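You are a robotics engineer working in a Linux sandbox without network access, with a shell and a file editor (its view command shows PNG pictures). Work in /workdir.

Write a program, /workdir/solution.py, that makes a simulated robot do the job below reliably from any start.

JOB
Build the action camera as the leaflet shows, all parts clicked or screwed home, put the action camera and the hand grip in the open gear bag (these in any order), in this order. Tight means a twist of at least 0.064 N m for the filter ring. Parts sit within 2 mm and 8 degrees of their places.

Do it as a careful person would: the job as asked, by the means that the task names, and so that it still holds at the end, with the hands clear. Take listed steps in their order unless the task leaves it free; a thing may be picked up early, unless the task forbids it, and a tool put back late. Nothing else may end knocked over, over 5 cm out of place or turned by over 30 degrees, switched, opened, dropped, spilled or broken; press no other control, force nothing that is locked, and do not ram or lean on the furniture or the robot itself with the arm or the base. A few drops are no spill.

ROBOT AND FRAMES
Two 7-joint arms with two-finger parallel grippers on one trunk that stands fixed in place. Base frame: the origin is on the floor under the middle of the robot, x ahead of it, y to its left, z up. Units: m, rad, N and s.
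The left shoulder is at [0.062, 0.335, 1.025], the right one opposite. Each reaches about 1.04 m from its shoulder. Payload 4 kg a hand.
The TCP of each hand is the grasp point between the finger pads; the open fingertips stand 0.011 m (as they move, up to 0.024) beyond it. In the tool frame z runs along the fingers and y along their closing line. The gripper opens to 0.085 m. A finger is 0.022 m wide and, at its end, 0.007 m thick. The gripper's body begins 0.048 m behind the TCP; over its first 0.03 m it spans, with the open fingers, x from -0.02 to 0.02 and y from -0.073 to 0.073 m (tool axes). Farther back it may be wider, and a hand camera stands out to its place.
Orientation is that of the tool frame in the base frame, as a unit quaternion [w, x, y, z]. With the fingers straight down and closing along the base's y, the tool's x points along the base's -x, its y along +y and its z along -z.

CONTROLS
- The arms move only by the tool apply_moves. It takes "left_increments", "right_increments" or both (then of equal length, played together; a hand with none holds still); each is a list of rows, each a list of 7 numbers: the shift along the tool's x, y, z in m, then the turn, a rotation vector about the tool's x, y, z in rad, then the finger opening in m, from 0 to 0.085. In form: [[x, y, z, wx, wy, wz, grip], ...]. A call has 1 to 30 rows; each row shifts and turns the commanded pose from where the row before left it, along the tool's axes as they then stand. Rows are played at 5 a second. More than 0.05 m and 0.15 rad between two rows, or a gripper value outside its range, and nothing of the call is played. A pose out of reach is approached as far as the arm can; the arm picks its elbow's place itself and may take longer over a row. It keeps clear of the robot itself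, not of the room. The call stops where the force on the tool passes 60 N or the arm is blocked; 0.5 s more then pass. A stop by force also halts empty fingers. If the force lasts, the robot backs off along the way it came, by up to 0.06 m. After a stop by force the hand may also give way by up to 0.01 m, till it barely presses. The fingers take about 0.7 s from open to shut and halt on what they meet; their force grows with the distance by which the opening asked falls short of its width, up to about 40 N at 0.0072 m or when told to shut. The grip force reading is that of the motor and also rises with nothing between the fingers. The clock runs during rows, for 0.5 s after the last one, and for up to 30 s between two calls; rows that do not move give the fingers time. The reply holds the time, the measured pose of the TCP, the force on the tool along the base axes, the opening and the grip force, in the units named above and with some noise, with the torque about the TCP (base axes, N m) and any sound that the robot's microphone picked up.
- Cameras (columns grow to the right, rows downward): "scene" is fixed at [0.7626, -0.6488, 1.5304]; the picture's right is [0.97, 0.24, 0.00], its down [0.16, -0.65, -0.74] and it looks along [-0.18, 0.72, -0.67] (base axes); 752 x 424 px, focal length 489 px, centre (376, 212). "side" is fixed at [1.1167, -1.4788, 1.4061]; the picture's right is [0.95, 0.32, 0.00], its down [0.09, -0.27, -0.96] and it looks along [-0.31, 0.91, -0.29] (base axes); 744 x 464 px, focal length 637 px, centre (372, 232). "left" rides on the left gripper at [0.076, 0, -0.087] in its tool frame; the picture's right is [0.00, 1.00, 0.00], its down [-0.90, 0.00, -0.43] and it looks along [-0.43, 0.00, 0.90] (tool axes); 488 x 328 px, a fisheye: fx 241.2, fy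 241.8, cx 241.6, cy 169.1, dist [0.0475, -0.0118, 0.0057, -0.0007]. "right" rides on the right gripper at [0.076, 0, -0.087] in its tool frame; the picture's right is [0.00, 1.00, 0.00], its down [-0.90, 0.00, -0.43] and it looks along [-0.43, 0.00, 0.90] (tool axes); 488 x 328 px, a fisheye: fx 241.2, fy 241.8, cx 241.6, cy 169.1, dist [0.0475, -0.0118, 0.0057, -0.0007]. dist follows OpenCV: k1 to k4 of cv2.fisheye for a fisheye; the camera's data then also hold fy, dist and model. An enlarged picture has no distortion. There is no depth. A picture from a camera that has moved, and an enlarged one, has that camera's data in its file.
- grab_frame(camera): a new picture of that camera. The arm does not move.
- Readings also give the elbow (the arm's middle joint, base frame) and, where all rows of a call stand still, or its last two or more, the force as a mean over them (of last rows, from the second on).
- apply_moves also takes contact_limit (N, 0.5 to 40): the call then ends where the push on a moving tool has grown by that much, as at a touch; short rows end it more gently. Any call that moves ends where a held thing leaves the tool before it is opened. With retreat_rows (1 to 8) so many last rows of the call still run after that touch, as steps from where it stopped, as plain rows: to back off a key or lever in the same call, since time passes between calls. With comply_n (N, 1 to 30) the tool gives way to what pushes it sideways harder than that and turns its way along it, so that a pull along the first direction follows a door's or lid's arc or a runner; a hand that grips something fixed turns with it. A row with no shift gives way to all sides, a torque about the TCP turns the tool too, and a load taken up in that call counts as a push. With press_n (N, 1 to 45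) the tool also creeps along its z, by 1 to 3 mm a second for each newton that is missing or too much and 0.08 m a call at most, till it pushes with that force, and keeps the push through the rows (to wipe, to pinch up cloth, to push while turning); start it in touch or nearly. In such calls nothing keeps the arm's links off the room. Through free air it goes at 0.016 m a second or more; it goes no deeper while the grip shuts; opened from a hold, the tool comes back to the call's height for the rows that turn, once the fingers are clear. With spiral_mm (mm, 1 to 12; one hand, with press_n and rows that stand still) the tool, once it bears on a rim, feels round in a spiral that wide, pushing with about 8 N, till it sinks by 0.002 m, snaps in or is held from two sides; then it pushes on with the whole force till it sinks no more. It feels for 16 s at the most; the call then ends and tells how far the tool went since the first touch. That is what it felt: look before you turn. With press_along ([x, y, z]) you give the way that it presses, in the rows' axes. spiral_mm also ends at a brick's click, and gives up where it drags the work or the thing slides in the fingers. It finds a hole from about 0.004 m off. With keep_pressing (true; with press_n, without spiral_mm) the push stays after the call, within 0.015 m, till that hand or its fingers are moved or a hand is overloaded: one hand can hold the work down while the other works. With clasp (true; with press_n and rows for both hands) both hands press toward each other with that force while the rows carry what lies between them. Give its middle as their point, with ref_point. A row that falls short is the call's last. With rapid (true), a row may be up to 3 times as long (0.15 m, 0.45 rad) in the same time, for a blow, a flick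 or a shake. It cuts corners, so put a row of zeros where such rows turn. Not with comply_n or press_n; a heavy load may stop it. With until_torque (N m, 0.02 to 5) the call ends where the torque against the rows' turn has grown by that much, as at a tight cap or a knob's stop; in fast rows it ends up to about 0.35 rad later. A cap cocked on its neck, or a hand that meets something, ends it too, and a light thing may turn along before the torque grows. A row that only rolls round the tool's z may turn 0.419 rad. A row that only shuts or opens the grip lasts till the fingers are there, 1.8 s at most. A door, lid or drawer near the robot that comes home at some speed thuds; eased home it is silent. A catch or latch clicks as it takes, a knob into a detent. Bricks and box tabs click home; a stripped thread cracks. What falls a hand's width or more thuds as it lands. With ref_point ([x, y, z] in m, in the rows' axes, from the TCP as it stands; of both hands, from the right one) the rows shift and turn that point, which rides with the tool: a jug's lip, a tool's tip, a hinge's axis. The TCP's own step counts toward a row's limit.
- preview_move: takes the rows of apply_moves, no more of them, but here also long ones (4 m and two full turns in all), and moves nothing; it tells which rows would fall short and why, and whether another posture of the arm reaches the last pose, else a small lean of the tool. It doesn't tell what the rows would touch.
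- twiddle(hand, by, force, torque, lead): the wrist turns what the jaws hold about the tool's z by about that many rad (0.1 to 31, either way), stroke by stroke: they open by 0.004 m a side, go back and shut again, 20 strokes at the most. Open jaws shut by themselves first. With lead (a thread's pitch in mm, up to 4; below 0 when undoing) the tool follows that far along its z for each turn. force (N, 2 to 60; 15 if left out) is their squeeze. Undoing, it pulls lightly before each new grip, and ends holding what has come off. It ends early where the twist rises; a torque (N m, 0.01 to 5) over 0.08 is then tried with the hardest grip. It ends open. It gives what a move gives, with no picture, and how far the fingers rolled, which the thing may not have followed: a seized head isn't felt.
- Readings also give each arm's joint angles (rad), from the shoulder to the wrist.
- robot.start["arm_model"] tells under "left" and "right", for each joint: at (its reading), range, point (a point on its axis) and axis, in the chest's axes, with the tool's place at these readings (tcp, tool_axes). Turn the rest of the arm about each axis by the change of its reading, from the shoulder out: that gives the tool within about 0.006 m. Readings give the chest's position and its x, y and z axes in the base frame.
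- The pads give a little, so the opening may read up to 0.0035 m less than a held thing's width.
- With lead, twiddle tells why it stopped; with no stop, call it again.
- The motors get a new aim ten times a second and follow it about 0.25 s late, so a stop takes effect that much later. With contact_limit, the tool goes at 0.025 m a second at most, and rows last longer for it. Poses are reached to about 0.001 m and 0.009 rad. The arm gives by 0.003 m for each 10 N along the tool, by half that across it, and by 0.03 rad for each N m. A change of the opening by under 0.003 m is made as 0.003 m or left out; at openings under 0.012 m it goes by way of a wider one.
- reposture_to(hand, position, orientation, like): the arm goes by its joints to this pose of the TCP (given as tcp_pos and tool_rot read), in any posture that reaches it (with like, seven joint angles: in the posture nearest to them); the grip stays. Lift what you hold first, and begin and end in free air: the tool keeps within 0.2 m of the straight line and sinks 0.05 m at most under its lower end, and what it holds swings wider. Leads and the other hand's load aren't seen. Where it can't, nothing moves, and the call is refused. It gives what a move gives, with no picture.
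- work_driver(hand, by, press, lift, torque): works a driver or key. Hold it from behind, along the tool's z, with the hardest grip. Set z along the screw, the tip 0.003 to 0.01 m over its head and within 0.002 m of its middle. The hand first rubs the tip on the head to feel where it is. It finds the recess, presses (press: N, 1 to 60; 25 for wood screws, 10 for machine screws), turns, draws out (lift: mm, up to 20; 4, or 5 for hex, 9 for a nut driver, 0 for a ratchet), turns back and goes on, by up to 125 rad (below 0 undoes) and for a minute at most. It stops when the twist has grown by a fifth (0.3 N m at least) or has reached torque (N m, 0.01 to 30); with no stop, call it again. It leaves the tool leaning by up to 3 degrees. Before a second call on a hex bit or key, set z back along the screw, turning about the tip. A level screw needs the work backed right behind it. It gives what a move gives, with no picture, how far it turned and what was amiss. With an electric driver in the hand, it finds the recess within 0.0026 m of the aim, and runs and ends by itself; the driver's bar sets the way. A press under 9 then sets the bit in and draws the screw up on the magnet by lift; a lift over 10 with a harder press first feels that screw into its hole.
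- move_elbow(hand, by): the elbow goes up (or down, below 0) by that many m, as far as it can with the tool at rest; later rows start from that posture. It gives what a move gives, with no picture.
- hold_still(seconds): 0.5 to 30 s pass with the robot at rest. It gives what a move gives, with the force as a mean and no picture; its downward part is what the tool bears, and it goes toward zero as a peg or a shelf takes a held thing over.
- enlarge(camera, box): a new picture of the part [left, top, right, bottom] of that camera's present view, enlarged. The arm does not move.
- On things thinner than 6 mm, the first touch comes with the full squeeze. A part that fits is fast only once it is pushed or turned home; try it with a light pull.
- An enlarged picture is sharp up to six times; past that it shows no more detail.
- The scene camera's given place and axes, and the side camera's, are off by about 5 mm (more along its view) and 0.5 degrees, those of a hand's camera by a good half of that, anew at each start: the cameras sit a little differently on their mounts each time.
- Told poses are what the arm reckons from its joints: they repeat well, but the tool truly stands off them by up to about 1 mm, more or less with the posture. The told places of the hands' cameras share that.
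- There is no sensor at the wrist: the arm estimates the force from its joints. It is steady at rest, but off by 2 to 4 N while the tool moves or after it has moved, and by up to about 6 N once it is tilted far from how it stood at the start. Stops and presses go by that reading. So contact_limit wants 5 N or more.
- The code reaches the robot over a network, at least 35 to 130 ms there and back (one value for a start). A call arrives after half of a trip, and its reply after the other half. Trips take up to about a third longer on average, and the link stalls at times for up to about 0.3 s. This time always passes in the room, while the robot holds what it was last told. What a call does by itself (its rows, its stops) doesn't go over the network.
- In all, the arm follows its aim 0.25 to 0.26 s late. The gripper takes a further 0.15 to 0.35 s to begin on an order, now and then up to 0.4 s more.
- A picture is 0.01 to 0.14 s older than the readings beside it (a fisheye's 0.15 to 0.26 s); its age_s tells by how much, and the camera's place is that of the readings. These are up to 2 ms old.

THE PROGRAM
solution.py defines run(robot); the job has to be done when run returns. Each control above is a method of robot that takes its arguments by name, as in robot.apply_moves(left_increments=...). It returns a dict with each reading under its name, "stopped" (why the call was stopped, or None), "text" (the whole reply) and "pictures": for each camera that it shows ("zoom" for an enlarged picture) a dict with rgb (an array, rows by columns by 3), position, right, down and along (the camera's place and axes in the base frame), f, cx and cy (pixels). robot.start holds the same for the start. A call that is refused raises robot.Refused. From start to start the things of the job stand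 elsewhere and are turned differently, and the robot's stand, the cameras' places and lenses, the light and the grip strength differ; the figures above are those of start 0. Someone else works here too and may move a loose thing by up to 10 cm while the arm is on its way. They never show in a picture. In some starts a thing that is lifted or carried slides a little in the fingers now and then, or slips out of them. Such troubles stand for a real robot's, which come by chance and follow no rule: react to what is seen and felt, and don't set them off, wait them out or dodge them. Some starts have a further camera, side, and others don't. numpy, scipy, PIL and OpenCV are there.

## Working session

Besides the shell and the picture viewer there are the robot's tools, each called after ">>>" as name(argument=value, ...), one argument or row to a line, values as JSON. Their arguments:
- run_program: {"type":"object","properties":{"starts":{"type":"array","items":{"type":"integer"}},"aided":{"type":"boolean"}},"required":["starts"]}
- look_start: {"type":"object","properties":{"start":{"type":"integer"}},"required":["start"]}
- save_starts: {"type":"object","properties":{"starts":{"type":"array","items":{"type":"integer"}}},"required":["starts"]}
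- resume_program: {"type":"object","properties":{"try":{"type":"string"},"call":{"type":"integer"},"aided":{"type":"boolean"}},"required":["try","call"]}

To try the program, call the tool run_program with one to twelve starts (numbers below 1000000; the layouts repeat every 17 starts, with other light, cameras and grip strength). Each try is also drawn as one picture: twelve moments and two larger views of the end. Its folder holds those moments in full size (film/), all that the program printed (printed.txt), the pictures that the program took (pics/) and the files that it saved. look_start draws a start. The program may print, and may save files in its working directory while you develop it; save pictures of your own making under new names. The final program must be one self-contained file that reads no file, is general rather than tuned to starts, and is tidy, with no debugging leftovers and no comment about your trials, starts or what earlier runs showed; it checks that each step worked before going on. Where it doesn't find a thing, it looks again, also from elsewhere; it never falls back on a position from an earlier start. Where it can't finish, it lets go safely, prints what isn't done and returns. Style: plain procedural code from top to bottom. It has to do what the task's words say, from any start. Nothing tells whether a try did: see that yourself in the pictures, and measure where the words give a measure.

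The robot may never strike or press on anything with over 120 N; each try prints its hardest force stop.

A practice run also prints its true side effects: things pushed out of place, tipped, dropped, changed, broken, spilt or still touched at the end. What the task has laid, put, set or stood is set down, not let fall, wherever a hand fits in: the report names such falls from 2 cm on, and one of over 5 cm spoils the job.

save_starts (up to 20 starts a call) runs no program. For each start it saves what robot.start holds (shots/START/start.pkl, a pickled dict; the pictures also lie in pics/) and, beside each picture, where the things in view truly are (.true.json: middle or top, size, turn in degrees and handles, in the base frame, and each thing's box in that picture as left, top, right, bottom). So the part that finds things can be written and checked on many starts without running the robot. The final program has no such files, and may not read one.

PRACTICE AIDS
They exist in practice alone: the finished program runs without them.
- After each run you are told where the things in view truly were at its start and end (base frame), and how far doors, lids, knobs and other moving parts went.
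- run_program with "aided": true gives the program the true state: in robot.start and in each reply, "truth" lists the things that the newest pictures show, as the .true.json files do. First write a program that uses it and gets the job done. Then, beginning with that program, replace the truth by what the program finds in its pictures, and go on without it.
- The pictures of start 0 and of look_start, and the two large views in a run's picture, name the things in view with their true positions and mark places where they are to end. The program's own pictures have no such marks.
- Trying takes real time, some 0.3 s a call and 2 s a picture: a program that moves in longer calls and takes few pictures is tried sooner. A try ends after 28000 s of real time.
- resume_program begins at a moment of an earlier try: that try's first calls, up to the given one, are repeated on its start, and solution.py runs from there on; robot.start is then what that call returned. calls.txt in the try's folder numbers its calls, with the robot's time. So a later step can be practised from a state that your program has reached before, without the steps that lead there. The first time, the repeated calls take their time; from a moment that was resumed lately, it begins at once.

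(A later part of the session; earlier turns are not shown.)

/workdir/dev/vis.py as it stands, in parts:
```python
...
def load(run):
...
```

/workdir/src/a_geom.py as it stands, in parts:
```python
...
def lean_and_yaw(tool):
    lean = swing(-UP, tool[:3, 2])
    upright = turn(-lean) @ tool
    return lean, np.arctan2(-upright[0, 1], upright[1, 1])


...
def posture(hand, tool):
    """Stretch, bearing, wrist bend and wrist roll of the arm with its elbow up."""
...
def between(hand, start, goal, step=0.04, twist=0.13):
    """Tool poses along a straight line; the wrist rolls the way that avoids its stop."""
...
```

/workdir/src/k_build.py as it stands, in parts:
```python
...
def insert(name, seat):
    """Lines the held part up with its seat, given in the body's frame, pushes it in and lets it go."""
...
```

```bash
cd /workdir; cat runs/017_start35/printed.txt | head -30; grep -n "out of reach" runs/017_start35/log.txt | head -8; head -60 runs/017_start35/log.txt | cut -c1-260
```

```text
memory card: the memory card doesn't sit in its place
battery: row 1 steps farther than a row can; nothing moved
front cover: row 1 steps farther than a row can; nothing moved
front cover: row 1 steps farther than a row can; nothing moved
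front cover: row 1 steps farther than a row can; nothing moved
front cover: row 1 steps farther than a row can; nothing moved
front cover: row 1 steps farther than a row can; nothing moved
front cover: row 1 steps farther than a row can; nothing moved
not done: fit the front cover, fit the filter ring, fit the lens cap, fit the shutter cap, pack the body, pack the hand grip
calls 346 pics 95 time 686.6 cpu 161 rss 259
84:[125] 272s  TEXT ['right hand out of reach, approached as far as the arm can: row 25 (row 25: joint 5, 7 at its end (1 is at the shoulder); short by 0.0 m and 0.122 rad)']
87:[127] 274s   TEXT ['right hand out of reach, approached as far as the arm can: row 2 (row 2: joint 5, 7 at its end (1 is at the shoulder); short by 0.006 m and 0.087 rad)']
88:[128] 275s   TEXT ['right hand out of reach, approached as far as the arm can: row 1 (row 1: joint 5, 7 at its end (1 is at the shoulder); short by 0.021 m and 0.122 rad)']
90:[130] 276s   TEXT ['right hand out of reach, approached as far as the arm can: row 1 (row 1: joint 5, 7 at its end (1 is at the shoulder); short by 0.023 m and 0.122 rad)']
91:[131] 277s   TEXT ['right hand out of reach, approached as far as the arm can: row 2 (row 2: joint 5, 7 at its end (1 is at the shoulder); short by 0.006 m and 0.035 rad)']
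93:[132] 278s   TEXT ['right hand out of reach, approached as far as the arm can: row 1 (row 1: joint 5, 7 at its end (1 is at the shoulder); short by 0.023 m and 0.087 rad)']
96:[136] 282s  TEXT ['right hand out of reach, approached as far as the arm can: row 5 (row 5: joint 5, 7 at its end (1 is at the shoulder); short by 0.02 m and 0.017 rad)']
97:[137] 283s  TEXT ['right hand out of reach, approached as far as the arm can: row 2 (row 2: joint 5, 7 at its end (1 is at the shoulder); short by 0.03 m and 0.017 rad)']
[2] 7s > survey
[11] 29s  find_furniture board [pic1,pic2,pic3,pic4] = [<565.8,-71.0,740.0 y134.7 t0.0>,1.065]   2.0s
[11] 29s  find_furniture leaflet [pic1,pic2,pic3,pic4] = [<790.4,16.9,740.0 y-42.8 t0.0>,0.787]   2.7s
[11] 29s  find_furniture bag [pic1,pic2,pic3,pic4] = [<620.2,317.7,740.0 y134.8 t0.0>,0.325]   1.3s
[11] 29s  find_part hand grip [pic1,pic2,pic3,pic4] = [<498.8,209.6,740.0 y-11.5 t0.0>,0.430]   1.1s
[24] 53s  calibrate =  [ 1.7  -0.58  0.71] [-0.01  0.31 -0.1 ]  0.9s
[40] 81s  calibrate =  [ 0.19 -1.69  0.48] [ 0.25 -0.13 -0.01]  0.8s
[40] 81s  find_furniture board [pic1,pic2,pic3,pic4] = [<568.3,-70.4,740.0 y135.0 t0.0>,1.170]   2.9s
[40] 81s  find_furniture leaflet [pic1,pic2,pic3,pic4] = [<789.6,14.6,740.0 y-42.7 t0.0>,0.695]   3.4s
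[40] 81s  find_furniture bag [pic1,pic2,pic3,pic4] = [<620.1,314.7,740.0 y134.6 t0.0>,0.351]   2.1s
[40] 81s  find_part hand grip [pic1,pic2,pic3,pic4] = [<498.3,206.0,740.0 y-11.4 t0.0>,0.667]   1.7s
[40] 81s  find_part front cover [pic1,pic2,pic3,pic4] = [<665.4,-130.2,749.0 y105.5 t0.0>,0.942]   0.9s
[40] 81s  find_part body [pic1,pic2,pic3,pic4] = [<521.2,-122.4,749.0 y-7.4 t0.0>,1.248]   0.9s
[40] 81s  find_part battery [pic1,pic2,pic3,pic4] = [<378.0,139.1,747.5 y-34.1 t90.0>,0.935]   0.9s
[40] 81s  find_part lens module [pic1,pic2,pic3,pic4] = [<622.2,24.6,740.0 y71.3 t0.0>,0.317]   0.9s
[40] 81s  find_part filter ring [pic1,pic2,pic3,pic4] = [<592.4,-166.1,749.0 y-15.0 t0.0>,1.238]   0.3s
[40] 81s  find_part memory card [pic1,pic2,pic3,pic4] = [<507.1,53.2,749.0 y135.5 t0.0>,0.585]   0.6s
[40] 81s  find_part lens cap [pic1,pic2,pic3,pic4] = [<657.5,-231.4,749.0 y-5.7 t0.0>,1.130]   0.4s
[40] 81s  find_part shutter cap [pic1,pic2,pic3,pic4] = [<709.1,-179.6,749.0 y-16.1 t0.0>,1.236]   0.3s
[40] 81s survey =  board<568.3,-70.4,740.0 y135.0 t0.0> leaflet<789.6,14.6,740.0 y-42.7 t0.0> bag<620.1,314.7,740.0 y134.6 t0.0> hand grip<498.3,206.0,740.0 y-11.4 t0.0> front cover<665.4,-130.2,749.0 y105.5 t0.0> body<521.2,-122.4,749.0 y-7.4 t0.0> battery<37
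[42] 102s locate body =  <521.1,-122.2,749.4 y-7.0 t0.0> true [0.52, -0.122, 0.756] -7.0 0 [0.89] 0.6s
[42] 102s > fit memory card
[42] 102s  > put_aside body
[44] 105s   locate body =  <521.0,-122.1,749.3 y-7.0 t0.0> true [0.52, -0.122, 0.756] -7.0 0 [0.89] 0.6s
[44] 105s   > pick body right 0.048 <0.0,0.0,24.5 y-0.0 t0.0>
[46] 109s    measure body pic15 = True <521.1,-122.6,748.9 y-7.0 t0.0> d=[ 0.01 -0.42 -0.41] [0.87] 0.2s
[48] 112s    guard <520.9,-122.7,776.0 y-7.0 t0.3> F [0.0, 1.2, -2.2] Tz 0.22 w 0.0592 
[49] 113s    settle [ 0.14 -0.09 -0.08] [ 0.23  0.08 -0.05] calls 1
[51] 116s   > set_down <520.0,-52.0,749.0 y30.0 t0.0>
[53] 118s    measure_grip pic16 =  d=[-1.71  0.02 -0.02] r=[0.12 0.09 0.03] [0.4, 0.86] 0.3s
[54] 120s    settle [-0.3   0.73  0.15] [0.23 0.12 0.23] calls 1
[55] 121s    guard <521.4,-51.2,774.0 y29.9 t0.3> F [2.4, 1.4, -0.8] Tz 0.02 w 0.0479 
[56] 122s    guard STOP <521.3,-51.3,773.8 y29.9 t0.3> F [1.8, 1.1, -0.7] Tz 0.15 w 0.0479 
[59] 125s    measure body pic17 = True <521.0,-51.9,749.1 y29.8 t0.1> d=[ 0.97  0.32 -0.  ] [0.91] 0.3s
[61] 128s  locate memory card =  <506.8,53.5,749.1 y135.1 t0.1> true [0.506, 0.053, 0.761] -45.0 0 [0.81] 0.7s
[61] 128s  > pick memory card right 0.002 <0.0,0.0,37.4 y-90.0 t0.0>
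[63] 132s   measure memory card pic19 = True <506.9,53.6,749.6 y134.9 t0.0> d=[0.05 0.08 0.44] [0.73] 0.3s
[65] 135s   guard <507.1,53.8,789.2 y45.0 t0.2> F [0.7, -0.7, -0.4] Tz 0.21 w 0.0133 
[66] 136s   settle [ 0.08 -0.03  0.16] [-0.05 -0.16 -0.08] calls 1
[68] 139s  > insert memory card <29.0,0.0,4.0 y180.0 t0.0>
[70] 143s   measure_grip pic20 =  d=[-0.82  0.01 -0.06] r=[ 0.01 -0.26  0.  ] [0.99, 0.95] 0.3s
[70] 143s   measure body pic20 = True <520.5,-51.9,749.7 y29.9 t0.0> d=[-0.54 -0.05  0.56] [0.91] 0.3s
[72] 147s   guard <545.1,-36.9,803.8 y119.7 t0.3> F [0.9, 0.3, -0.4] Tz -0.01 w 0.002 in body [28.95  0.14 16.83]
[73] 147s   measure_grip pic21 =  d=[-0.17  0.02  0.13] r=[-0.   -0.11  0.01] [0.98, 0.96] 0.2s
[73] 147s   measure body pic21 = True <520.5,-51.9,749.4 y29.9 t0.1> d=[-0.02  0.02 -0.35] [0.74] 0.0s
[74] 148s   settle [-0.14  0.18  0.15] [-0.14 -0.27  0.15] calls 1
[75] 151s   guard STOP <545.5,-35.9,790.9 y119.7 t0.6> F [0.3, 0.4, 0.2] Tz -0.01 w 0.002 in body [29.77  0.85  4.15]
[76] 152s   press 10 <546.0,-35.6,790.6 y119.7 t0.4> F [-1.0, 0.2, 9.2] Tz -0.03 w 0.002 in body [30.42  0.73  3.85]
[82] 159s  measure body pic22 = True <521.3,-51.0,749.0 y29.8 t0.2> d=[ 0.87  0.9  -0.34] [0.73] 0.3s
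[82] 159s  gap_of memory card = 2.434  [0.73, 0.78, 0.78, 0.79, 0.77, 0.76, 0.75] 0.4s
[82] 159s  MISHAP the memory card doesn't sit in its place
[82] 159s > recover
[84] 161s > survey
[93] 182s  find_furniture board [pic23,pic24,pic25,pic26] = [<568.3,-70.6,740.0 y135.2 t0.0>,1.231]   2.3s
[93] 182s  find_furniture leaflet [pic23,pic24,pic25,pic26] = [<789.6,14.9,740.0 y-42.7 t0.0>,0.728]   3.5s
[93] 182s  find_furniture bag [pic23,pic24,pic25,pic26] = [<619.7,315.4,740.0 y134.5 t0.0>,0.352]   1.9s
[93] 182s  find_part hand grip [pic23,pic24,pic25,pic26] = [<498.1,206.7,740.0 y-6.2 t0.0>,0.639]   1.4s
[93] 182s  find_part front cover [pic23,pic24,pic25,pic26] = [<665.6,-130.4,749.0 y105.6 t0.0>,0.917]   0.7s
[93] 182s  find_part body [pic23,pic24,pic25,pic26] = [<522.1,-51.3,749.0 y29.4 t0.0>,0.941]   1.0s
[93] 182s  find_part battery [pic23,pic24,pic25,pic26] = [<377.8,139.3,747.5 y-33.7 t90.0>,0.807]   0.8s
```

```bash
cd /workdir; head -c 3000 runs/017_start35/calls.txt; echo; grep -c . runs/017_start35/calls.txt; grep -h "TEXT" runs/017_start*/log.txt | sed 's/^\[[0-9]*\] [0-9]*s *//' | cut -c1-120 | sed 's/[0-9.]\+/N/g' | sort | uniq -c | sort -rn | head -30
```

```text
1 6.6 s apply_moves
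2 7.4 s apply_moves
3 13.1 s apply_moves
4 13.2 s enlarge
5 16.4 s apply_moves
6 16.6 s enlarge
7 21.2 s apply_moves
8 25.2 s apply_moves
9 25.3 s enlarge
10 28.8 s apply_moves
11 28.9 s enlarge
12 41.3 s apply_moves
13 42.9 s apply_moves
14 44.3 s hold_still
15 44.4 s enlarge
16 45.9 s apply_moves
17 47.4 s hold_still
18 47.5 s enlarge
19 48.9 s apply_moves
20 50.3 s hold_still
21 50.4 s enlarge
22 52.0 s apply_moves
23 53.4 s hold_still
24 53.5 s enlarge
25 60.6 s apply_moves
26 61.6 s apply_moves
27 68.3 s apply_moves
28 69.5 s apply_moves
29 71.3 s apply_moves
30 72.7 s hold_still
31 72.8 s enlarge
32 74.1 s apply_moves
33 75.5 s hold_still
34 75.5 s enlarge
35 77.0 s apply_moves
36 78.4 s hold_still
37 78.5 s enlarge
38 80.0 s apply_moves
39 81.4 s hold_still
40 81.5 s enlarge
41 102.4 s apply_moves
42 102.5 s enlarge
43 104.8 s apply_moves
44 104.9 s enlarge
45 108.8 s apply_moves
46 109.0 s enlarge
47 110.0 s apply_moves
48 111.8 s apply_moves
49 112.6 s apply_moves
50 114.4 s apply_moves
51 115.8 s apply_moves
52 118.2 s apply_moves
53 118.4 s enlarge
54 119.6 s apply_moves
55 121.0 s apply_moves
56 122.3 s apply_moves
57 123.5 s apply_moves
58 124.9 s apply_moves
59 125.0 s enlarge
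60 128.3 s apply_moves
61 128.4 s enlarge
62 132.2 s apply_moves
63 132.2 s enlarge
64 133.4 s apply_moves
65 135.2 s apply_moves
66 136.0 s apply_moves
67 137.6 s apply_moves
68 139.1 s apply_moves
69 142.7 s apply_moves
70 142.8 s enlarge
71 144.4 s apply_moves
72 146.6 s apply_moves
73 146.8 s enlarge
74 147.8 s apply_moves
75 150.6 s apply_moves
76 152.4 s apply_moves
77 153.4 s apply_moves
78 154.4 s apply_moves
79 155.4 s apply_moves
80 157.1 s apply_moves
81 158.6 s apply_moves
82 158.7 s enlarge
83 160.3 s apply_moves
84 161.3 s apply_moves
85 165.8 s apply_moves
86 165.9 s enlarge
87 169.2 s apply_moves
88 169.3 s enlarge
89 174.0 s apply_moves
90 178.1 s apply_moves
91 178.2 s enlarge
92 181.7 s apply_moves
93 181.8 s enlarge
94 202.1 s apply_moves
95 202.2 s enlarge
96 206.1 s apply_moves
97 206.2 s enlarge
98 211.1 s apply_moves
99 211.2 s enlarge
100 214.2 s apply_moves
101 214.3 s enlarge
102 217.8 s apply_moves
103 217.9 s enlarge
104 221.1 s apply_moves
105 221.2 s enlarge
106 228.1 s apply_moves
107 235.4 s apply_moves
108 237.2 s apply_moves
109 237.3 s enlarge
110 238.5 s apply_moves
111 240.1 s apply_moves
112 241.1 s apply_moves
113 242.5 s apply_moves
114 243.9 s apply_moves
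115 250.8 s apply_moves
116 257.4 s apply_moves
117 259.2 s apply_moves
118 259.5 s enlarge
119 260.7 s apply_moves
120 262.1 s apply_moves
121 263.4 s apply_moves
122 264.6 s apply_moves
123 266.0 s apply_moves
124 266.1 s enlarge
125 272.3 s apply_moves
126 272.4 s enlarge
127 274.1 s apply_moves
128 274.9 s apply_moves
129 275.0 s enlarge
130 276.1 s apply_moves
131 277.1 s apply_moves
132 277.9 s apply_moves
133 279.2 s apply_moves
134 280.2 s apply_moves
135 281.9 s apply_moves
136 283.0 s apply_moves
137 283.1 s enlarge
138 284.4 s apply_move
339
     77 TEXT ['right hand out of reach, approached as far as the arm can: row N (row N: joint N, N at its end (N is at the shoul
     64 TEXT ['left hand out of reach, approached as far as the arm can: row N (row N: joint N, N at its end (N is at the should
     37 TEXT ['heard: snap']
      3 TEXT ['right hand out of reach, approached as far as the arm can: row N (row N: joint N, N at its end (N is at the sho
      2 TEXT ['right hand out of reach, approached as far as the arm can: row N (row N: joint N at its end (N is at the shoulder
      2 TEXT ['left hand out of reach, approached as far as the arm can: row N (row N: joint N, N at its end (N is at the shou
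```

```bash
cd /workdir; sed -n 66,86p runs/017_start35/log.txt | cut -c1-260; echo; grep -n "out of reach" runs/017_start41/log.txt | head -3 | cut -c1-250; grep -n -B22 -m1 "out of reach" runs/017_start41/log.txt | cut -c1-250; cat runs/017_start41/printed.txt; python3 - <<'E'
import pickle,glob
s=pickle.load(open(sorted(glob.glob('shots/*/start.pkl'))[0],'rb'))
import pprint
pprint.pprint(s['arm_model'],width=200)
E
```

```text
[95] 202s locate body =  <520.6,-52.0,749.0 y29.7 t0.2> true [0.52, -0.052, 0.756] 30.0 0 [0.83] 0.7s
[95] 202s > fit memory card
[97] 206s  measure body pic28 = True <520.4,-51.4,748.9 y29.9 t0.5> d=[-0.15  0.58 -0.11] [0.78] 0.3s
[97] 206s  gap_of memory card = 0.155  [0.78, 0.98, 0.98, 0.58, 0.57, 0.38, 0.38] 0.4s
[97] 206s > fit battery
[101] 214s  locate battery =  <397.1,124.6,747.6 y-35.1 t90.0> true [0.387, 0.132, 0.747] -30.0 90 [0.82, 0.82] 1.5s
[101] 214s  > put_aside battery [battery]
[105] 221s   locate battery =  <396.9,124.8,747.7 y-28.4 t90.0> true [0.387, 0.132, 0.747] -30.0 90 [0.82, 0.82] 1.6s
[105] 221s   > pick battery right 0.040 <-16.2,0.0,31.8 y180.0 t45.8>
[109] 237s    measure battery pic33 = True <397.0,125.5,746.9 y-27.6 t90.0> d=[ 0.13  0.69 -0.72] [0.81] 0.3s
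[111] 240s    guard <370.2,143.9,766.3 y-34.1 t44.3> F [1.7, -0.7, 0.0] Tz 0.12 w 0.0513 
[112] 241s    settle [-0.32 -0.11 -0.8 ] [0.05 0.03 0.02] calls 1
[114] 244s   > set_down <440.0,80.0,749.0 y60.0 t0.0>
[118] 259s    measure_grip pic34 =  d=[0.11 0.02 0.06] r=[-0.05 -0.13  0.07] [0.94, 0.94] 0.3s
[119] 261s    settle [-0.63  0.38 -0.06] [-0.24  0.11  0.02] calls 1
[120] 262s    guard <430.7,66.0,781.7 y-119.9 t45.6> F [4.3, -1.2, -1.7] Tz 0.76 w 0.0405 in body [ -4.98 154.97   0.33]
[121] 263s    guard STOP <431.2,66.4,781.7 y-119.7 t45.6> F [4.9, -1.5, -1.0] Tz 0.95 w 0.0405 in body [ -4.34 155.07   0.33]
[124] 266s    measure battery pic35 = True <440.2,79.9,749.0 y60.1 t0.0> d=[ 0.79 -0.97  0.08] [0.9] 0.3s
[125] 272s  TEXT ['right hand out of reach, approached as far as the arm can: row 25 (row 25: joint 5, 7 at its end (1 is at the shoulder); short by 0.0 m and 0.122 rad)']
[126] 272s  locate battery =  <440.4,79.5,749.2 y60.1 t0.0> true [0.44, 0.08, 0.761] 60.0 0 [0.94] 0.8s
[126] 272s  > pick battery right 0.040 <0.0,0.0,35.6 y-0.0 t0.0>

242:[350] 642s    TEXT ['left hand out of reach, approached as far as the arm can: row 23 (row 23: joint 5, 7 at its end (1 is at the shoulder); short by 0.003 m and 0.07 rad)']
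245:[353] 644s   TEXT ['left hand out of reach, approached as far as the arm can: row 2 (row 2: joint 5, 7 at its end (1 is at the shoulder); short by 0.01 m and 0.105 rad)']
246:[354] 645s   TEXT ['left hand out of reach, approached as far as the arm can: row 1 (row 1: joint 5, 7 at its end (1 is at the shoulder); short by 0.01 m and 0.105 rad)']
220-[307] 535s  locate_bag =  <714.8,184.6,740.0 y92.7 t0.0>[0.71, 0.185, 0.794]  1.0s
221-[309] 540s  locate body =  <389.5,27.2,749.3 y64.6 t0.0> true [0.389, 0.028, 0.756] 65.0 0 [0.78] 0.5s
222-[309] 540s  > pick body left 0.048 <0.0,0.0,43.5 y180.0 t0.0>
223-[311] 545s   measure body pic69 = True <388.6,27.2,748.9 y64.6 t0.1> d=[-0.84  0.02 -0.4 ] [0.85] 0.3s
224-[313] 548s   guard <389.3,27.4,795.4 y-115.4 t0.1> F [0.4, -0.7, -1.5] Tz -0.14 w 0.0587 
225-[314] 549s   settle [ 0.01 -0.12  0.62] [ 0.16  0.01 -0.04] calls 1
226-[317] 556s  > set_down <714.8,184.6,743.0 y-177.3 t0.0> 0.140
227-[319] 560s   measure_grip pic70 =  d=[-0.9  -0.08 -0.02] r=[ 0.1  -0.2  -0.09] [0.68, 0.68] 0.4s
228-[320] 561s   settle [-0.24  0.56  0.35] [-0.25  0.13  0.06] calls 1
229-[321] 567s   guard <715.9,184.4,784.4 y2.5 t0.5> F [0.0, -1.1, -2.3] Tz -0.1 w 0.0481 
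230-[322] 569s   guard STOP <716.3,184.5,784.2 y2.5 t0.4> F [0.2, -0.8, 0.3] Tz -0.12 w 0.0481 
231-[325] 571s   measure body pic71 = True <716.1,184.4,741.1 y-177.4 t0.1> d=[ 0.49  0.08 -0.24] [0.82] 0.3s
232-[327] 574s > pack hand grip
233-[329] 578s  locate_bag =  <712.5,185.2,740.0 y88.9 t0.0>[0.71, 0.185, 0.794]  0.9s
234-[335] 597s  locate hand grip =  <424.3,210.2,756.1 y-87.4 t89.8> true [0.423, 0.259, 0.757] 1.0 90 [0.56, 0.48, 0.57] 1.8s
235-[335] 597s  > put_aside hand grip [hand grip]
236-[339] 608s   locate hand grip =  <424.3,209.9,756.5 y-101.2 t90.0> true [0.423, 0.259, 0.757] 1.0 90 [0.55, 0.47] 1.5s
237-[339] 608s   > pick hand grip left 0.034 <-10.3,0.0,103.0 y-0.0 t34.4>
238-[343] 624s    measure hand grip pic77 = True <424.0,210.0,757.0 y89.7 t90.0> d=[-0.28  0.17  0.46] [0.77] 0.3s
239-[345] 627s    guard <421.6,312.5,770.3 y91.6 t55.6> F [-0.5, -2.0, -1.3] Tz 0.3 w 0.0452 
240-[346] 628s    settle [-0.34  0.31  0.19] [-0.23  0.   -0.11] calls 1
241-[348] 630s   > set_down <444.0,-34.0,749.0 y0.0 t0.0>
242:[350] 642s    TEXT ['left hand out of reach, approached as far as the arm can: row 23 (row 23: joint 5, 7 at its end (1 is at the shoulder); short by 0.003 m and 0.07 rad)']
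hand grip: row 1 steps farther than a row can; nothing moved
hand grip: row 1 steps farther than a row can; nothing moved
hand grip: row 1 steps farther than a row can; nothing moved
hand grip: row 1 steps farther than a row can; nothing moved
hand grip: row 1 steps farther than a row can; nothing moved
hand grip: row 1 steps farther than a row can; nothing moved
hand grip: row 1 steps farther than a row can; nothing moved
hand grip: row 1 steps farther than a row can; nothing moved
not done: pack the hand grip
calls 506 pics 122 time 934.8 cpu 154 rss 262
{'left': {'at': [0.35483, 0.10297, -0.2693, 1.37602, 0.02723, 1.66661, 2.522],
          'axis': [[0.0, 0.0, -1.0], [0.3475, 0.9377, 0.0], [0.0964, -0.0357, 0.9947], [0.583, 0.812, -0.0274], [0.8101, -0.5785, 0.0953], [0.5811, 0.8138, -0.0003], [-0.0004, -0.0001, -1.0]],
          'point': [[0.06, 0.33, -0.1284], [0.0619, 0.335, 0.0], [0.0844, 0.3335, 0.2093], [0.1009, 0.3208, 0.4187], [0.2661, 0.1951, 0.4388], [0.3518, 0.1336, 0.4489], [0.3516, 0.1335, 0.2814]],
          'range': [[-3.05433, 3.05433], [-2.19911, 2.19911], [-3.05433, 3.05433], [0.03491, 2.53073], [-3.05433, 3.05433], [-2.04204, 2.04204], [-3.05433, 3.05433]],
          'slides': [False, False, False, False, False, False, False],
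          'tcp': [0.3516, 0.1335, 0.1394],
          'tool_axes': [[-1.0, 0.0005, 0.0004], [0.0005, 1.0, -0.0001], [-0.0004, -0.0001, -1.0]]},
 'right': {'at': [0.56165, 0.05219, 0.00663, 1.39958, -0.0014, 1.68826, 2.58832],
           'axis': [[0.0, 0.0, 1.0], [-0.5326, 0.8463, 0.0], [-0.0442, -0.0278, -0.9986], [-0.527, 0.8499, -0.0003], [-0.8438, -0.5233, -0.1187], [-0.5271, 0.8498, 0.001], [-0.0008, -0.0017, 1.0]],
           'point': [[0.06, -0.33, -0.1284],
                     [0.0629, -0.3345, 0.0],
                     [0.0756, -0.3341, 0.2101],
                     [0.0815, -0.3228, 0.4202],
                     [0.254, -0.2083, 0.4449],
                     [0.3433, -0.1528, 0.4575],
                     [0.3434, -0.1523, 0.29]],
           'range': [[-3.05433, 3.05433], [-2.19911, 2.19911], [-3.05433, 3.05433], [0.03491, 2.53073], [-3.05433, 3.05433], [-2.04204, 2.04204], [-3.05433, 3.05433]],
           'slides': [False, False, False, False, False, False, False],
           'tcp': [0.3435, -0.1521, 0.148],
           'tool_axes': [[-1.0, -0.0019, -0.0008], [-0.0019, 1.0, 0.0017], [0.0008, 0.0017, -1.0]]}}
```

```bash
cd /workdir; cat > dev/wind.py <<'E'
import sys,pickle; sys.path.insert(0,'/workdir')
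import glob
exec(''.join(open(f).read() for f in sorted(glob.glob('/workdir/src/[a-z]_*.py'))))
np.set_printoptions(precision=2,suppress=True,linewidth=200)
def show(run,n0,n1):
    meta,fits=pickle.load(open(f'/workdir/runs/{run}/fits.pkl','rb'))
    for n in range(n0,n1):
        a,b=meta[n-1],meta[n]
        hand=b['hand']
        s,g=a['state']['aim'][hand],b['state']['aim'][hand]
        print(n,'->',n+1,hand,np.array(posture(hand,s)),np.array(posture(hand,g)),lean_and_yaw(s),lean_and_yaw(g))
        P=np.array([posture(hand,p) for p in between(hand,s,g,0.02)])
        print('  bend',P[:,2]); print('  roll',P[:,3])
show('017_start35',32,36)
show('017_start41',76,78)
E
python3 dev/wind.py
```

```text
32 -> 33 right [ 0.47 -0.24  1.46 -0.  ] [ 0.61  1.36  1.31 -2.31] (array([ 0.,  0., -0.]), np.float64(2.902679040437681)) (array([-0.43, -0.64,  0.  ]), np.float64(2.543357908292533))
  bend [1.41 1.36 1.31 1.27 1.22 1.18 1.14 1.1  1.07 1.04 1.01 0.99 0.97 0.95 0.94 0.94 0.93 0.94 0.94 0.95 0.97 0.98 1.   1.03 1.05 1.08 1.11 1.15 1.18 1.22 1.26 1.31]
  roll [-0.09 -0.18 -0.28 -0.38 -0.49 -0.6  -0.72 -0.83 -0.95 -1.06 -1.18 -1.29 -1.39 -1.49 -1.59 -1.68 -1.76 -1.84 -1.91 -1.97 -2.03 -2.08 -2.13 -2.17 -2.2  -2.23 -2.26 -2.28 -2.29 -2.3  -2.31 -2.31]
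33 -> 34 right [ 0.61  1.36  1.31 -2.31] [ 0.33  0.68  0.68 -0.07] (array([-0.43, -0.64,  0.  ]), np.float64(2.543357908292533)) (array([ 0.69, -0.4 ,  0.  ]), np.float64(1.0484870435872948))
  bend [1.19 1.07 0.96 0.84 0.72 0.61 0.5  0.39 0.31 0.26 0.28 0.35 0.45 0.56 0.68]
  roll [-2.45 -2.59 -2.74 -2.88 -3.04  3.06  2.85  2.58  2.2   1.66  1.07  0.61  0.31  0.09 -0.07]
34 -> 35 right [ 0.33  0.68  0.68 -0.07] [ 0.33  0.68  0.63 -0.11] (array([ 0.69, -0.4 ,  0.  ]), np.float64(1.0484870435872948)) (array([ 0.69, -0.4 ,  0.  ]), np.float64(1.0492249780679261))
  bend [0.63]
  roll [-0.11]
35 -> 36 right [ 0.33  0.68  0.63 -0.11] [ 0.55  0.83  0.97 -0.16] (array([ 0.69, -0.4 ,  0.  ]), np.float64(1.0492249780679261)) (array([ 0.03, -0.03,  0.  ]), np.float64(-2.4671099731304325))
  bend [0.56 0.48 0.41 0.34 0.27 0.22 0.17 0.15 0.16 0.2  0.25 0.3  0.36 0.42 0.49 0.55 0.61 0.67 0.73 0.79 0.85 0.91 0.97]
  roll [-0.03  0.04  0.09  0.13  0.12  0.05 -0.14 -0.45 -0.78 -0.99 -1.09 -1.11 -1.08 -1.03 -0.95 -0.87 -0.78 -0.69 -0.59 -0.48 -0.38 -0.27 -0.16]
76 -> 77 left [0.47 0.23 1.46 0.01] [0.43 0.58 1.14 0.27] (array([ 0.,  0., -0.]), np.float64(-2.9014875515636387)) (array([-0.97, -0.02,  0.  ]), np.float64(-1.553311682873628))
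  bend [1.42 1.37 1.33 1.29 1.25 1.21 1.18 1.15 1.13 1.11 1.09 1.09 1.08 1.09 1.1  1.12 1.14]
  roll [0.04 0.07 0.09 0.11 0.13 0.14 0.15 0.16 0.17 0.17 0.17 0.18 0.19 0.2  0.21 0.24 0.27]
77 -> 78 left [0.43 0.58 1.14 0.27] [ 0.35 -0.75  0.16  0.86] (array([-0.97, -0.02,  0.  ]), np.float64(-1.553311682873628)) (array([-0.23, -0.45,  0.  ]), np.float64(2.2688377720844306))
  bend [1.09 1.04 0.99 0.94 0.89 0.84 0.79 0.74 0.69 0.64 0.58 0.53 0.46 0.39 0.32 0.25 0.17 0.09 0.01 0.08 0.16]
  roll [ 0.13 -0.01 -0.14 -0.27 -0.41 -0.54 -0.67 -0.79 -0.92 -1.03 -1.15 -1.26 -1.37 -1.47 -1.57 -1.66 -1.75 -1.81 -1.13  0.91  0.86]
```

```bash
cd /workdir; for s in 34 36 39; do echo == $s; awk '/> screw_home/,/> fit lens cap/' runs/017_start$s/log.txt | cut -c1-200; done; grep -h "joint 4" runs/017*/log.txt | cut -c1-250
```

```text
== 34
[225] 377s  > screw_home filter ring
[227] 383s   measure body pic52 = True <560.3,-4.0,750.0 y120.8 t0.2> d=[-0.44  0.03 -0.35] [0.55] 0.2s
[227] 383s   gap_of filter ring = 2.748  [0.55, 0.39, 0.87, 0.91, 0.85, 0.83, 0.25] 0.4s
[229] 386s   guard <567.7,-17.6,813.4 y178.4 t0.2> F [0.8, 0.2, -0.4] Tz 0.08 w 0.0396 
[231] 387s   settle [ 0.51 -0.03 -0.07] [-0.   -0.23 -0.18] calls 2
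[233] 390s   press 15 <569.1,-17.0,808.8 y177.7 t0.5> F [-2.5, -3.6, 12.8] Tz -0.05 w 0.0283 
[234] 393s   press 15 <570.3,-16.3,806.2 y80.8 t0.6> F [-1.9, -2.9, 12.3] Tz 0.04 w 0.0281 
[235] 393s   measure body pic53 = True <563.1,-3.0,750.6 y121.5 t0.1> d=[0.17 0.22 0.58] [0.51] 0.1s
[235] 393s   body_turn pic53 1.700 = -0.012  [0.51] 0.4s
[236] 397s   press 15 <571.4,-15.8,804.7 y-16.6 t0.7> F [-0.3, -2.4, 15.4] Tz 0.07 w 0.0281 
[237] 397s   measure body pic54 = True <563.5,-2.4,750.0 y120.3 t0.3> d=[-0.24 -0.08 -0.64] [0.46] 0.1s
[237] 397s   body_turn pic54 1.700 = 0.021  [0.46] 0.4s
[238] 401s   press 15 <571.3,-15.8,804.6 y-114.1 t0.6> F [-0.5, -2.1, 14.8] Tz 0.12 w 0.0281 
[239] 401s   measure body pic55 = True <564.0,-1.6,750.3 y117.6 t0.3> d=[-0.19 -0.03  0.3 ] [0.54] 0.1s
[239] 401s   body_turn pic55 1.700 = 0.046  [0.54] 0.4s
[248] 418s   measure body pic56 = True <562.2,-1.8,750.0 y117.3 t0.2> d=[-1.76 -0.21 -0.32] [0.57] 0.3s
[248] 418s   gap_of filter ring = 2.567  [0.57, 0.66, 0.8, 0.8, 0.79, 0.74, 0.28] 0.4s
[250] 420s   guard <569.7,-16.0,813.8 y178.1 t0.1> F [2.1, -1.4, 0.2] Tz 0.14 w 0.04 
[251] 421s   settle [-0.4  -0.43  0.27] [ 0.    0.11 -0.21] calls 1
[253] 424s   press 15 <570.9,-15.1,810.0 y178.5 t0.3> F [-3.0, -5.4, 14.2] Tz -0.04 w 0.0283 
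[254] 428s   press 15 <571.0,-15.0,807.2 y81.1 t0.5> F [-1.1, -3.1, 15.5] Tz 0.1 w 0.0281 
[255] 428s   measure body pic57 = True <564.3,-0.7,751.1 y117.4 t0.1> d=[0.2  0.59 1.11] [0.61] 0.0s
[255] 428s   body_turn pic57 1.700 = -0.002  [0.61] 0.4s
[256] 431s   press 15 <571.8,-13.8,805.6 y-16.6 t0.3> F [-2.1, -2.6, 15.3] Tz 0.07 w 0.0281 
[257] 431s   measure body pic58 = True <565.8,-0.4,751.6 y117.9 t0.2> d=[ 0.18 -0.17  0.52] [0.67] 0.0s
[257] 431s   body_turn pic58 1.700 = -0.010  [0.67] 0.3s
[258] 435s   press 15 <572.9,-13.7,804.8 y-113.7 t0.5> F [-0.6, -1.2, 15.4] Tz 0.14 w 0.0281 
[259] 435s   measure body pic59 = True <565.1,-1.0,751.7 y118.0 t0.3> d=[-0.06  0.03  0.13] [0.71] 0.0s
[259] 435s   body_turn pic59 1.700 = -0.001  [0.71] 0.4s
[267] 451s   measure body pic60 = True <564.5,-0.7,751.2 y118.5 t0.3> d=[-0.57  0.32 -0.52] [0.64] 0.3s
[267] 451s   gap_of filter ring = -0.304  [0.64, 0.9, 0.84, 0.81, 0.27, 0.3, 0.31] 0.5s
[269] 454s   guard <571.8,-14.4,812.3 y178.3 t0.4> F [-0.7, -0.1, -0.7] Tz 0.02 w 0.04 
[270] 455s   settle [-0.49  0.34  0.03] [ 0.34 -0.01 -0.01] calls 1
[272] 458s   press 15 <573.5,-13.7,809.0 y178.3 t0.3> F [-2.2, -3.4, 15.1] Tz 0.03 w 0.0288 
[273] 461s   press 15 <574.3,-13.1,805.8 y80.9 t0.3> F [-3.2, -3.2, 14.4] Tz 0.14 w 0.0281 
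[274] 461s   measure body pic61 = True <567.1,1.1,751.2 y118.6 t0.1> d=[ 0.17 -0.08  0.  ] [0.69] 0.0s
[274] 461s   body_turn pic61 1.700 = -0.003  [0.69] 0.3s
[275] 465s   press 15 <575.0,-12.5,804.7 y-16.6 t0.6> F [-2.3, -1.1, 13.6] Tz 0.04 w 0.0281 
[276] 465s   measure body pic62 = True <568.2,1.0,750.7 y118.1 t0.2> d=[-0.32 -0.07 -0.44] [0.69] 0.0s
[276] 465s   body_turn pic62 1.700 = 0.010  [0.69] 0.3s
[277] 468s   press 15 <575.5,-12.4,804.6 y-113.5 t0.6> F [-0.4, -1.0, 15.3] Tz -0.01 w 0.0281 
[278] 468s   measure body pic63 = True <568.3,1.2,750.4 y116.8 t0.3> d=[-0.02  0.15 -0.39] [0.72] 0.1s
[278] 468s   body_turn pic63 1.700 = 0.022  [0.72] 0.4s
[289] 487s   measure body pic64 = True <565.6,0.5,750.3 y116.1 t0.4> d=[-2.73 -0.77 -0.06] [0.7] 0.3s
[289] 487s   gap_of filter ring = -0.314  [0.7, 0.88, 0.83, 0.78, 0.27, 0.28, 0.31] 0.5s
[291] 490s   guard <573.1,-13.5,811.2 y178.5 t0.3> F [0.4, -0.8, -0.6] Tz 0.03 w 0.0404 
[293] 492s   settle [-0.4  -0.17  0.11] [ 0.11 -0.   -0.2 ] calls 2
[295] 495s   press 15 <573.9,-12.9,805.6 y178.5 t0.3> F [-2.9, -3.5, 13.9] Tz 0.01 w 0.0281 
[296] 498s   press 15 <574.5,-13.0,804.8 y81.2 t0.3> F [-1.7, -5.2, 13.6] Tz 0.11 w 0.0281 
[297] 498s   measure body pic65 = True <568.0,1.9,750.6 y116.2 t0.1> d=[0.06 0.29 0.27] [0.7] 0.0s
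[297] 498s   body_turn pic65 1.700 = -0.002  [0.7] 0.3s
[298] 502s   TRUTH moved action camera [0.567, 0.001, 0.756] -> [0.573, 0.002, 0.756] 104.0 0
[298] 502s   press 15 <577.3,-12.0,804.7 y-16.2 t0.6> F [0.0, -2.2, 17.6] Tz 0.12 w 0.0281 
[299] 502s   measure body pic66 = True <574.6,3.0,750.2 y103.2 t0.2> d=[-0.06  0.08 -0.31] [0.76] 0.0s
[299] 502s   body_turn pic66 1.700 = 0.227  [0.76] 0.4s
[308] 516s   measure body pic67 = True <570.6,2.9,750.1 y103.5 t0.4> d=[-3.95 -0.12 -0.11] [0.73] 0.3s
[308] 516s   gap_of filter ring = -0.494  [0.73, 0.92, 0.82, 0.8, 0.25, 0.24, 0.28] 0.4s
[308] 516s > fit lens cap
== 36
[172] 293s  > screw_home filter ring
[174] 299s   measure body pic39 = True <365.7,-54.5,748.8 y-19.5 t0.1> d=[-0.16  0.02 -0.27] [0.47] 0.3s
[174] 299s   gap_of filter ring = 2.804  [0.47, 0.35, 0.72, 0.86, 0.8, 0.79, 0.24] 0.5s
[176] 302s   guard <351.6,-48.7,812.9 y93.2 t0.1> F [-1.2, -1.3, 1.0] Tz 0.19 w 0.0401 
[178] 303s   settle [ 0.47 -0.09 -0.62] [ 0.08 -0.08 -0.1 ] calls 2
[180] 306s   press 15 <351.0,-50.0,810.6 y93.0 t0.3> F [-3.2, 2.6, 14.5] Tz -0.03 w 0.0288 
[181] 310s   press 15 <351.5,-50.6,809.7 y-4.5 t0.6> F [-1.8, 0.2, 14.2] Tz 0.01 w 0.0288 
[182] 310s   measure body pic40 = True <365.0,-55.3,749.2 y-19.1 t0.2> d=[0.43 0.02 0.38] [0.48] 0.0s
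[182] 310s   body_turn pic40 1.700 = -0.007  [0.48] 0.3s
[183] 313s   press 15 <351.9,-51.1,809.1 y-102.0 t0.4> F [-3.1, -0.2, 16.7] Tz 0.11 w 0.0288 
[184] 313s   measure body pic41 = True <366.6,-56.6,749.9 y-20.3 t0.3> d=[-0.11 -0.49  0.73] [0.52] 0.0s
[184] 313s   body_turn pic41 1.700 = 0.021  [0.52] 0.3s
[185] 317s   press 15 <351.9,-51.0,808.6 y160.9 t0.6> F [-1.2, -1.4, 14.4] Tz 0.07 w 0.0288 
[186] 317s   measure body pic42 = True <367.1,-56.8,750.7 y-19.9 t0.1> d=[-0.35  0.4   0.79] [0.53] 0.0s
[186] 317s   body_turn pic42 1.700 = -0.006  [0.53] 0.4s
[194] 333s   measure body pic43 = True <366.7,-55.1,750.6 y-19.2 t0.2> d=[-0.36  1.69 -0.18] [0.56] 0.2s
[194] 333s   gap_of filter ring = -0.487  [0.56, 0.91, 0.84, 0.81, 0.23, 0.26, 0.27] 0.3s
[196] 335s   guard <351.4,-49.8,811.7 y92.8 t0.3> F [0.2, -0.6, 1.6] Tz 0.07 w 0.0396 
[197] 336s   settle [-0.11 -0.28 -0.26] [0.16 0.   0.1 ] calls 1
[199] 339s   press 15 <352.1,-50.5,808.6 y93.2 t0.1> F [-2.7, 2.4, 14.9] Tz 0.18 w 0.0288 
[200] 342s   press 15 <352.8,-51.5,808.2 y-4.5 t0.3> F [-1.7, 1.3, 14.0] Tz -0.02 w 0.0288 
[201] 342s   measure body pic44 = True <367.7,-57.0,750.8 y-19.9 t0.1> d=[0.17 0.02 0.21] [0.68] 0.0s
[201] 342s   body_turn pic44 1.700 = 0.012  [0.68] 0.3s
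[202] 346s   press 15 <352.7,-52.6,807.8 y-101.8 t0.2> F [-3.8, -0.5, 14.6] Tz 0.11 w 0.0288 
[203] 346s   measure body pic45 = True <367.4,-58.1,750.3 y-20.8 t0.3> d=[-0.05  0.14 -0.42] [0.64] 0.0s
[203] 346s   body_turn pic45 1.700 = 0.016  [0.64] 0.4s
[204] 349s   press 15 <352.5,-52.4,807.3 y160.7 t0.3> F [-1.5, 0.9, 14.4] Tz 0.03 w 0.0288 
[205] 349s   measure body pic46 = True <366.6,-57.5,750.7 y-20.1 t0.3> d=[-0.09  0.32  0.34] [0.57] 0.0s
[205] 349s   body_turn pic46 1.700 = -0.012  [0.57] 0.3s
[214] 366s   measure body pic47 = True <367.0,-55.8,749.1 y-20.0 t0.3> d=[ 0.42  1.77 -1.56] [0.66] 0.3s
[214] 366s   gap_of filter ring = -0.091  [0.66, 0.92, 0.88, 0.81, 0.25, 0.27, 0.3] 0.4s
[216] 369s   guard <352.6,-50.9,810.4 y93.0 t0.0> F [0.0, -2.1, 2.4] Tz 0.1 w 0.0396 
[217] 370s   settle [-0.21 -0.09  0.26] [-0.   -0.    0.11] calls 1
[219] 373s   press 15 <352.8,-51.3,807.5 y93.5 t0.3> F [-3.2, 2.0, 14.9] Tz 0.21 w 0.0288 
[220] 376s   press 15 <353.3,-51.8,806.3 y-4.0 t0.3> F [-2.2, 1.6, 14.6] Tz 0.12 w 0.0283 
[221] 376s   measure body pic48 = True <368.8,-57.2,750.1 y-20.3 t0.0> d=[0.47 0.12 0.97] [0.7] 0.0s
[221] 376s   body_turn pic48 1.700 = 0.005  [0.7] 0.4s
[222] 380s   press 15 <353.8,-52.2,805.3 y-101.7 t0.3> F [-2.5, -1.4, 16.1] Tz 0.09 w 0.0281 
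[223] 380s   measure body pic49 = True <368.6,-58.3,749.5 y-21.1 t0.4> d=[ 0.02  0.09 -0.63] [0.74] 0.0s
[223] 380s   body_turn pic49 1.700 = 0.014  [0.74] 0.3s
[224] 383s   press 15 <353.9,-52.6,804.8 y161.4 t0.2> F [-1.5, 0.2, 14.7] Tz 0.21 w 0.0281 
[225] 383s   measure body pic50 = True <368.3,-58.1,749.0 y-20.6 t0.5> d=[ 0.1   0.34 -0.45] [0.73] 0.0s
[225] 383s   body_turn pic50 1.700 = -0.008  [0.73] 0.4s
[233] 399s   measure body pic51 = True <368.3,-57.4,748.7 y-20.3 t0.2> d=[ 0.05  0.66 -0.34] [0.72] 0.3s
[233] 399s   gap_of filter ring = -0.264  [0.72, 0.87, 0.85, 0.77, 0.26, 0.27, 0.28] 0.4s
[235] 402s   guard <353.0,-51.5,808.6 y92.9 t0.1> F [-0.3, -1.1, 1.3] Tz 0.09 w 0.0401 
[236] 403s   settle [0.01 0.03 0.61] [0.08 0.08 0.2 ] calls 1
[238] 406s   press 15 <354.2,-52.5,806.2 y93.0 t0.2> F [-3.7, 2.7, 14.5] Tz 0.14 w 0.0283 
[239] 409s   press 15 <354.6,-53.2,805.2 y-4.4 t0.3> F [-2.2, -0.8, 13.7] Tz 0.12 w 0.0283 
[240] 409s   measure body pic52 = True <369.6,-59.0,748.9 y-20.8 t0.0> d=[0.15 0.08 0.27] [0.8] 0.0s
[240] 409s   body_turn pic52 1.700 = 0.008  [0.8] 0.4s
[241] 413s   press 15 <354.6,-54.0,804.3 y-101.4 t0.3> F [-1.6, 0.2, 14.9] Tz 0.05 w 0.0283 
[242] 413s   measure body pic53 = True <369.6,-59.8,748.8 y-20.9 t0.3> d=[ 0.11 -0.06 -0.15] [0.76] 0.0s
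[242] 413s   body_turn pic53 1.700 = 0.003  [0.76] 0.4s
[243] 416s   TRUTH moved action camera [0.369, -0.059, 0.756] -> [0.349, -0.069, 0.756] -107.0 0
[243] 416s   press 15 <353.7,-53.9,804.1 y161.5 t0.3> F [-1.8, -0.8, 14.3] Tz 0.33 w 0.0283 
[244] 416s   measure body pic54 = True <349.4,-69.2,748.8 y-107.0 t0.4> d=[-0.07  0.22 -0.07] [0.74] 0.0s
[244] 416s   body_turn pic54 1.700 = 1.501  [0.74] 0.3s
[252] 432s   measure body pic55 = True <349.6,-68.4,748.6 y-107.3 t0.2> d=[ 0.24  0.88 -0.21] [0.76] 0.3s
[252] 432s   gap_of filter ring = -0.361  [0.76, 0.86, 0.83, 0.78, 0.25, 0.26, 0.27] 0.5s
[252] 432s > fit lens cap
== 39
[205] 331s  > screw_home filter ring
[207] 337s   measure body pic45 = True <438.5,-8.7,750.1 y-150.9 t0.0> d=[1.76 0.72 1.49] [0.5] 0.3s
[207] 337s   gap_of filter ring = 0.575  [0.5, 0.86, 0.86, 0.76, 0.26, 0.3, 0.31] 0.4s
[209] 339s   guard <452.5,-0.8,812.6 y-173.3 t0.1> F [2.1, 1.0, 1.3] Tz 0.13 w 0.0399 
[210] 340s   settle [-0.47  0.46  0.3 ] [ 0.12 -0.11  0.01] calls 1
[212] 343s   press 15 <453.1,-0.3,808.6 y-173.3 t0.4> F [-0.1, -1.3, 15.1] Tz 0.06 w 0.0284 
[213] 346s   press 15 <452.1,-1.4,807.6 y89.4 t0.3> F [-1.3, -0.3, 15.3] Tz 0.04 w 0.0281 
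[214] 346s   measure body pic46 = True <438.8,-7.1,748.8 y-149.8 t0.1> d=[-0.08 -0.31 -1.27] [0.54] 0.1s
[214] 346s   body_turn pic46 1.700 = -0.019  [0.54] 0.3s
[215] 350s   press 15 <452.2,1.6,807.1 y-8.0 t0.2> F [-1.9, 3.1, 16.2] Tz -0.07 w 0.0281 
[216] 350s   measure body pic47 = True <441.2,-6.8,749.6 y-149.8 t0.2> d=[0.4  0.1  0.79] [0.57] 0.1s
[216] 350s   body_turn pic47 1.700 = -0.001  [0.57] 0.4s
[217] 354s   press 15 <455.3,2.2,806.4 y-105.5 t0.6> F [0.9, 5.7, 16.6] Tz -0.03 w 0.0281 
[218] 354s   measure body pic48 = True <442.1,-7.2,750.1 y-150.3 t0.1> d=[-0.04 -0.14  0.52] [0.65] 0.0s
[218] 354s   body_turn pic48 1.700 = 0.009  [0.65] 0.3s
[226] 370s   measure body pic49 = True <438.6,-9.6,751.1 y-152.8 t0.3> d=[-3.52 -2.47  0.98] [0.64] 0.4s
[226] 370s   gap_of filter ring = -0.583  [0.64, 0.9, 0.77, 0.77, 0.24, 0.28, 0.34] 0.5s
[228] 372s   guard <452.3,-2.5,811.5 y-173.8 t0.2> F [1.1, -0.2, 2.2] Tz 0.1 w 0.0399 
[229] 373s   settle [-0.75 -0.25  0.2 ] [-0.24  0.1  -0.14] calls 1
[231] 376s   press 15 <453.4,-2.0,808.5 y-173.2 t0.4> F [0.6, -0.4, 13.8] Tz 0.1 w 0.0284 
[232] 380s   press 15 <453.9,-1.6,807.5 y89.1 t0.1> F [0.4, 1.3, 12.9] Tz 0.16 w 0.0284 
[233] 380s   measure body pic50 = True <440.4,-7.5,751.0 y-153.0 t0.3> d=[ 0.13 -0.03 -0.06] [0.67] 0.1s
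[233] 380s   body_turn pic50 1.700 = 0.002  [0.67] 0.4s
[234] 383s   press 15 <454.4,-0.9,806.5 y-8.4 t0.2> F [0.1, 2.5, 15.4] Tz -0.01 w 0.0284 
[235] 383s   measure body pic51 = True <442.0,-8.2,750.6 y-153.3 t0.1> d=[-0.13  0.01 -0.4 ] [0.69] 0.0s
[235] 383s   body_turn pic51 1.700 = 0.006  [0.69] 0.3s
[236] 387s   press 15 <454.9,-0.8,806.2 y-105.6 t0.7> F [2.1, 0.4, 16.2] Tz -0.02 w 0.0281 
[237] 387s   measure body pic52 = True <441.9,-8.3,749.9 y-152.9 t0.1> d=[-0.13  0.28 -0.75] [0.71] 0.0s
[237] 387s   body_turn pic52 1.700 = -0.008  [0.71] 0.3s
[246] 404s   measure body pic53 = True <439.6,-10.8,750.1 y-151.0 t0.2> d=[-2.26 -2.51  0.21] [0.61] 0.3s
[246] 404s   gap_of filter ring = -0.413  [0.61, 0.88, 0.76, 0.75, 0.2, 0.26, 0.31] 0.4s
[248] 406s   guard <453.1,-2.4,811.2 y-173.7 t0.1> F [2.2, 1.7, -0.6] Tz 0.25 w 0.0399 
[249] 407s   settle [-0.58  0.16 -0.72] [ 0.   -0.    0.09] calls 1
[251] 410s   press 15 <453.9,-2.0,808.5 y-173.7 t0.2> F [-0.6, -2.4, 16.9] Tz 0.09 w 0.0287 
[252] 413s   press 15 <454.3,-1.7,808.1 y88.9 t0.1> F [0.0, -0.6, 15.2] Tz 0.09 w 0.0287 
[253] 413s   measure body pic54 = True <441.5,-8.3,750.2 y-150.3 t0.3> d=[0.08 0.18 0.12] [0.65] 0.1s
[253] 413s   body_turn pic54 1.700 = -0.011  [0.65] 0.4s
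[254] 417s   press 15 <455.1,-0.9,807.4 y-8.6 t0.4> F [-1.3, 1.9, 14.8] Tz 0.07 w 0.0287 
[255] 417s   measure body pic55 = True <442.6,-8.7,749.1 y-150.8 t0.1> d=[-0.42 -0.05 -1.14] [0.73] 0.0s
[255] 417s   body_turn pic55 1.700 = 0.007  [0.73] 0.3s
[256] 420s   press 15 <456.0,-0.6,806.7 y-106.0 t0.5> F [1.5, 1.5, 16.4] Tz -0.11 w 0.0287 
[257] 420s   measure body pic56 = True <442.8,-8.7,748.8 y-150.9 t0.2> d=[ 0.1   0.04 -0.23] [0.74] 0.0s
[257] 420s   body_turn pic56 1.700 = 0.003  [0.74] 0.4s
[264] 436s   measure body pic57 = True <441.9,-10.0,749.0 y-150.7 t0.3> d=[-0.92 -1.26  0.14] [0.71] 0.3s
[264] 436s   gap_of filter ring = -0.387  [0.71, 0.88, 0.81, 0.72, 0.23, 0.25, 0.28] 0.5s
[266] 439s   guard <454.6,-2.5,809.9 y-173.6 t0.5> F [3.9, 0.9, 0.0] Tz 0.07 w 0.0396 
[267] 440s   settle [ 0.46 -0.33  0.68] [-0.14  0.45 -0.11] calls 1
[269] 442s   press 15 <455.6,-2.2,806.9 y-173.6 t0.2> F [-0.7, -0.1, 13.1] Tz 0.14 w 0.0287 
[270] 446s   press 15 <456.8,-1.4,806.3 y88.9 t0.3> F [0.0, -0.2, 12.2] Tz -0.03 w 0.0287 
[271] 446s   measure body pic58 = True <444.0,-9.1,749.0 y-151.0 t0.3> d=[0.02 0.17 0.05] [0.75] 0.0s
[271] 446s   body_turn pic58 1.700 = 0.005  [0.75] 0.3s
[272] 449s   press 15 <457.4,-1.6,805.8 y-8.4 t0.5> F [2.0, 1.4, 14.0] Tz 0.09 w 0.0287 
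[273] 449s   measure body pic59 = True <444.0,-9.3,748.4 y-151.2 t0.1> d=[-0.23  0.04 -0.64] [0.79] 0.0s
[273] 449s   body_turn pic59 1.700 = 0.005  [0.79] 0.3s
[274] 453s   TRUTH moved action camera [0.444, -0.009, 0.756] -> [0.449, 0.011, 0.756] 132.0 0
[274] 453s   press 15 <459.2,-1.7,803.8 y-105.5 t0.5> F [4.4, 1.0, 18.2] Tz 0.3 w 0.0281 
[275] 453s   measure body pic60 = True <449.4,10.4,748.3 y132.2 t0.0> d=[ 0.   -0.   -0.08] [0.76] 0.1s
[275] 453s   body_turn pic60 1.700 = 1.337  [0.76] 0.4s
[285] 471s   measure body pic61 = True <445.5,9.0,748.6 y131.9 t0.1> d=[-3.94 -1.35  0.3 ] [0.79] 0.3s
[285] 471s   gap_of filter ring = -0.735  [0.79, 0.92, 0.83, 0.8, 0.23, 0.29, 0.38] 0.4s
[285] 471s > fit lens cap
[27] 69s  TEXT ['right hand out of reach, approached as far as the arm can: row 6 (row 6: joint 4 at its end (1 is at the shoulder); short by 0.005 m and 0.052 rad)']
[28] 70s  TEXT ['right hand out of reach, approached as far as the arm can: row 1 (row 1: joint 4 at its end (1 is at the shoulder); short by 0.004 m and 0.052 rad)']
```

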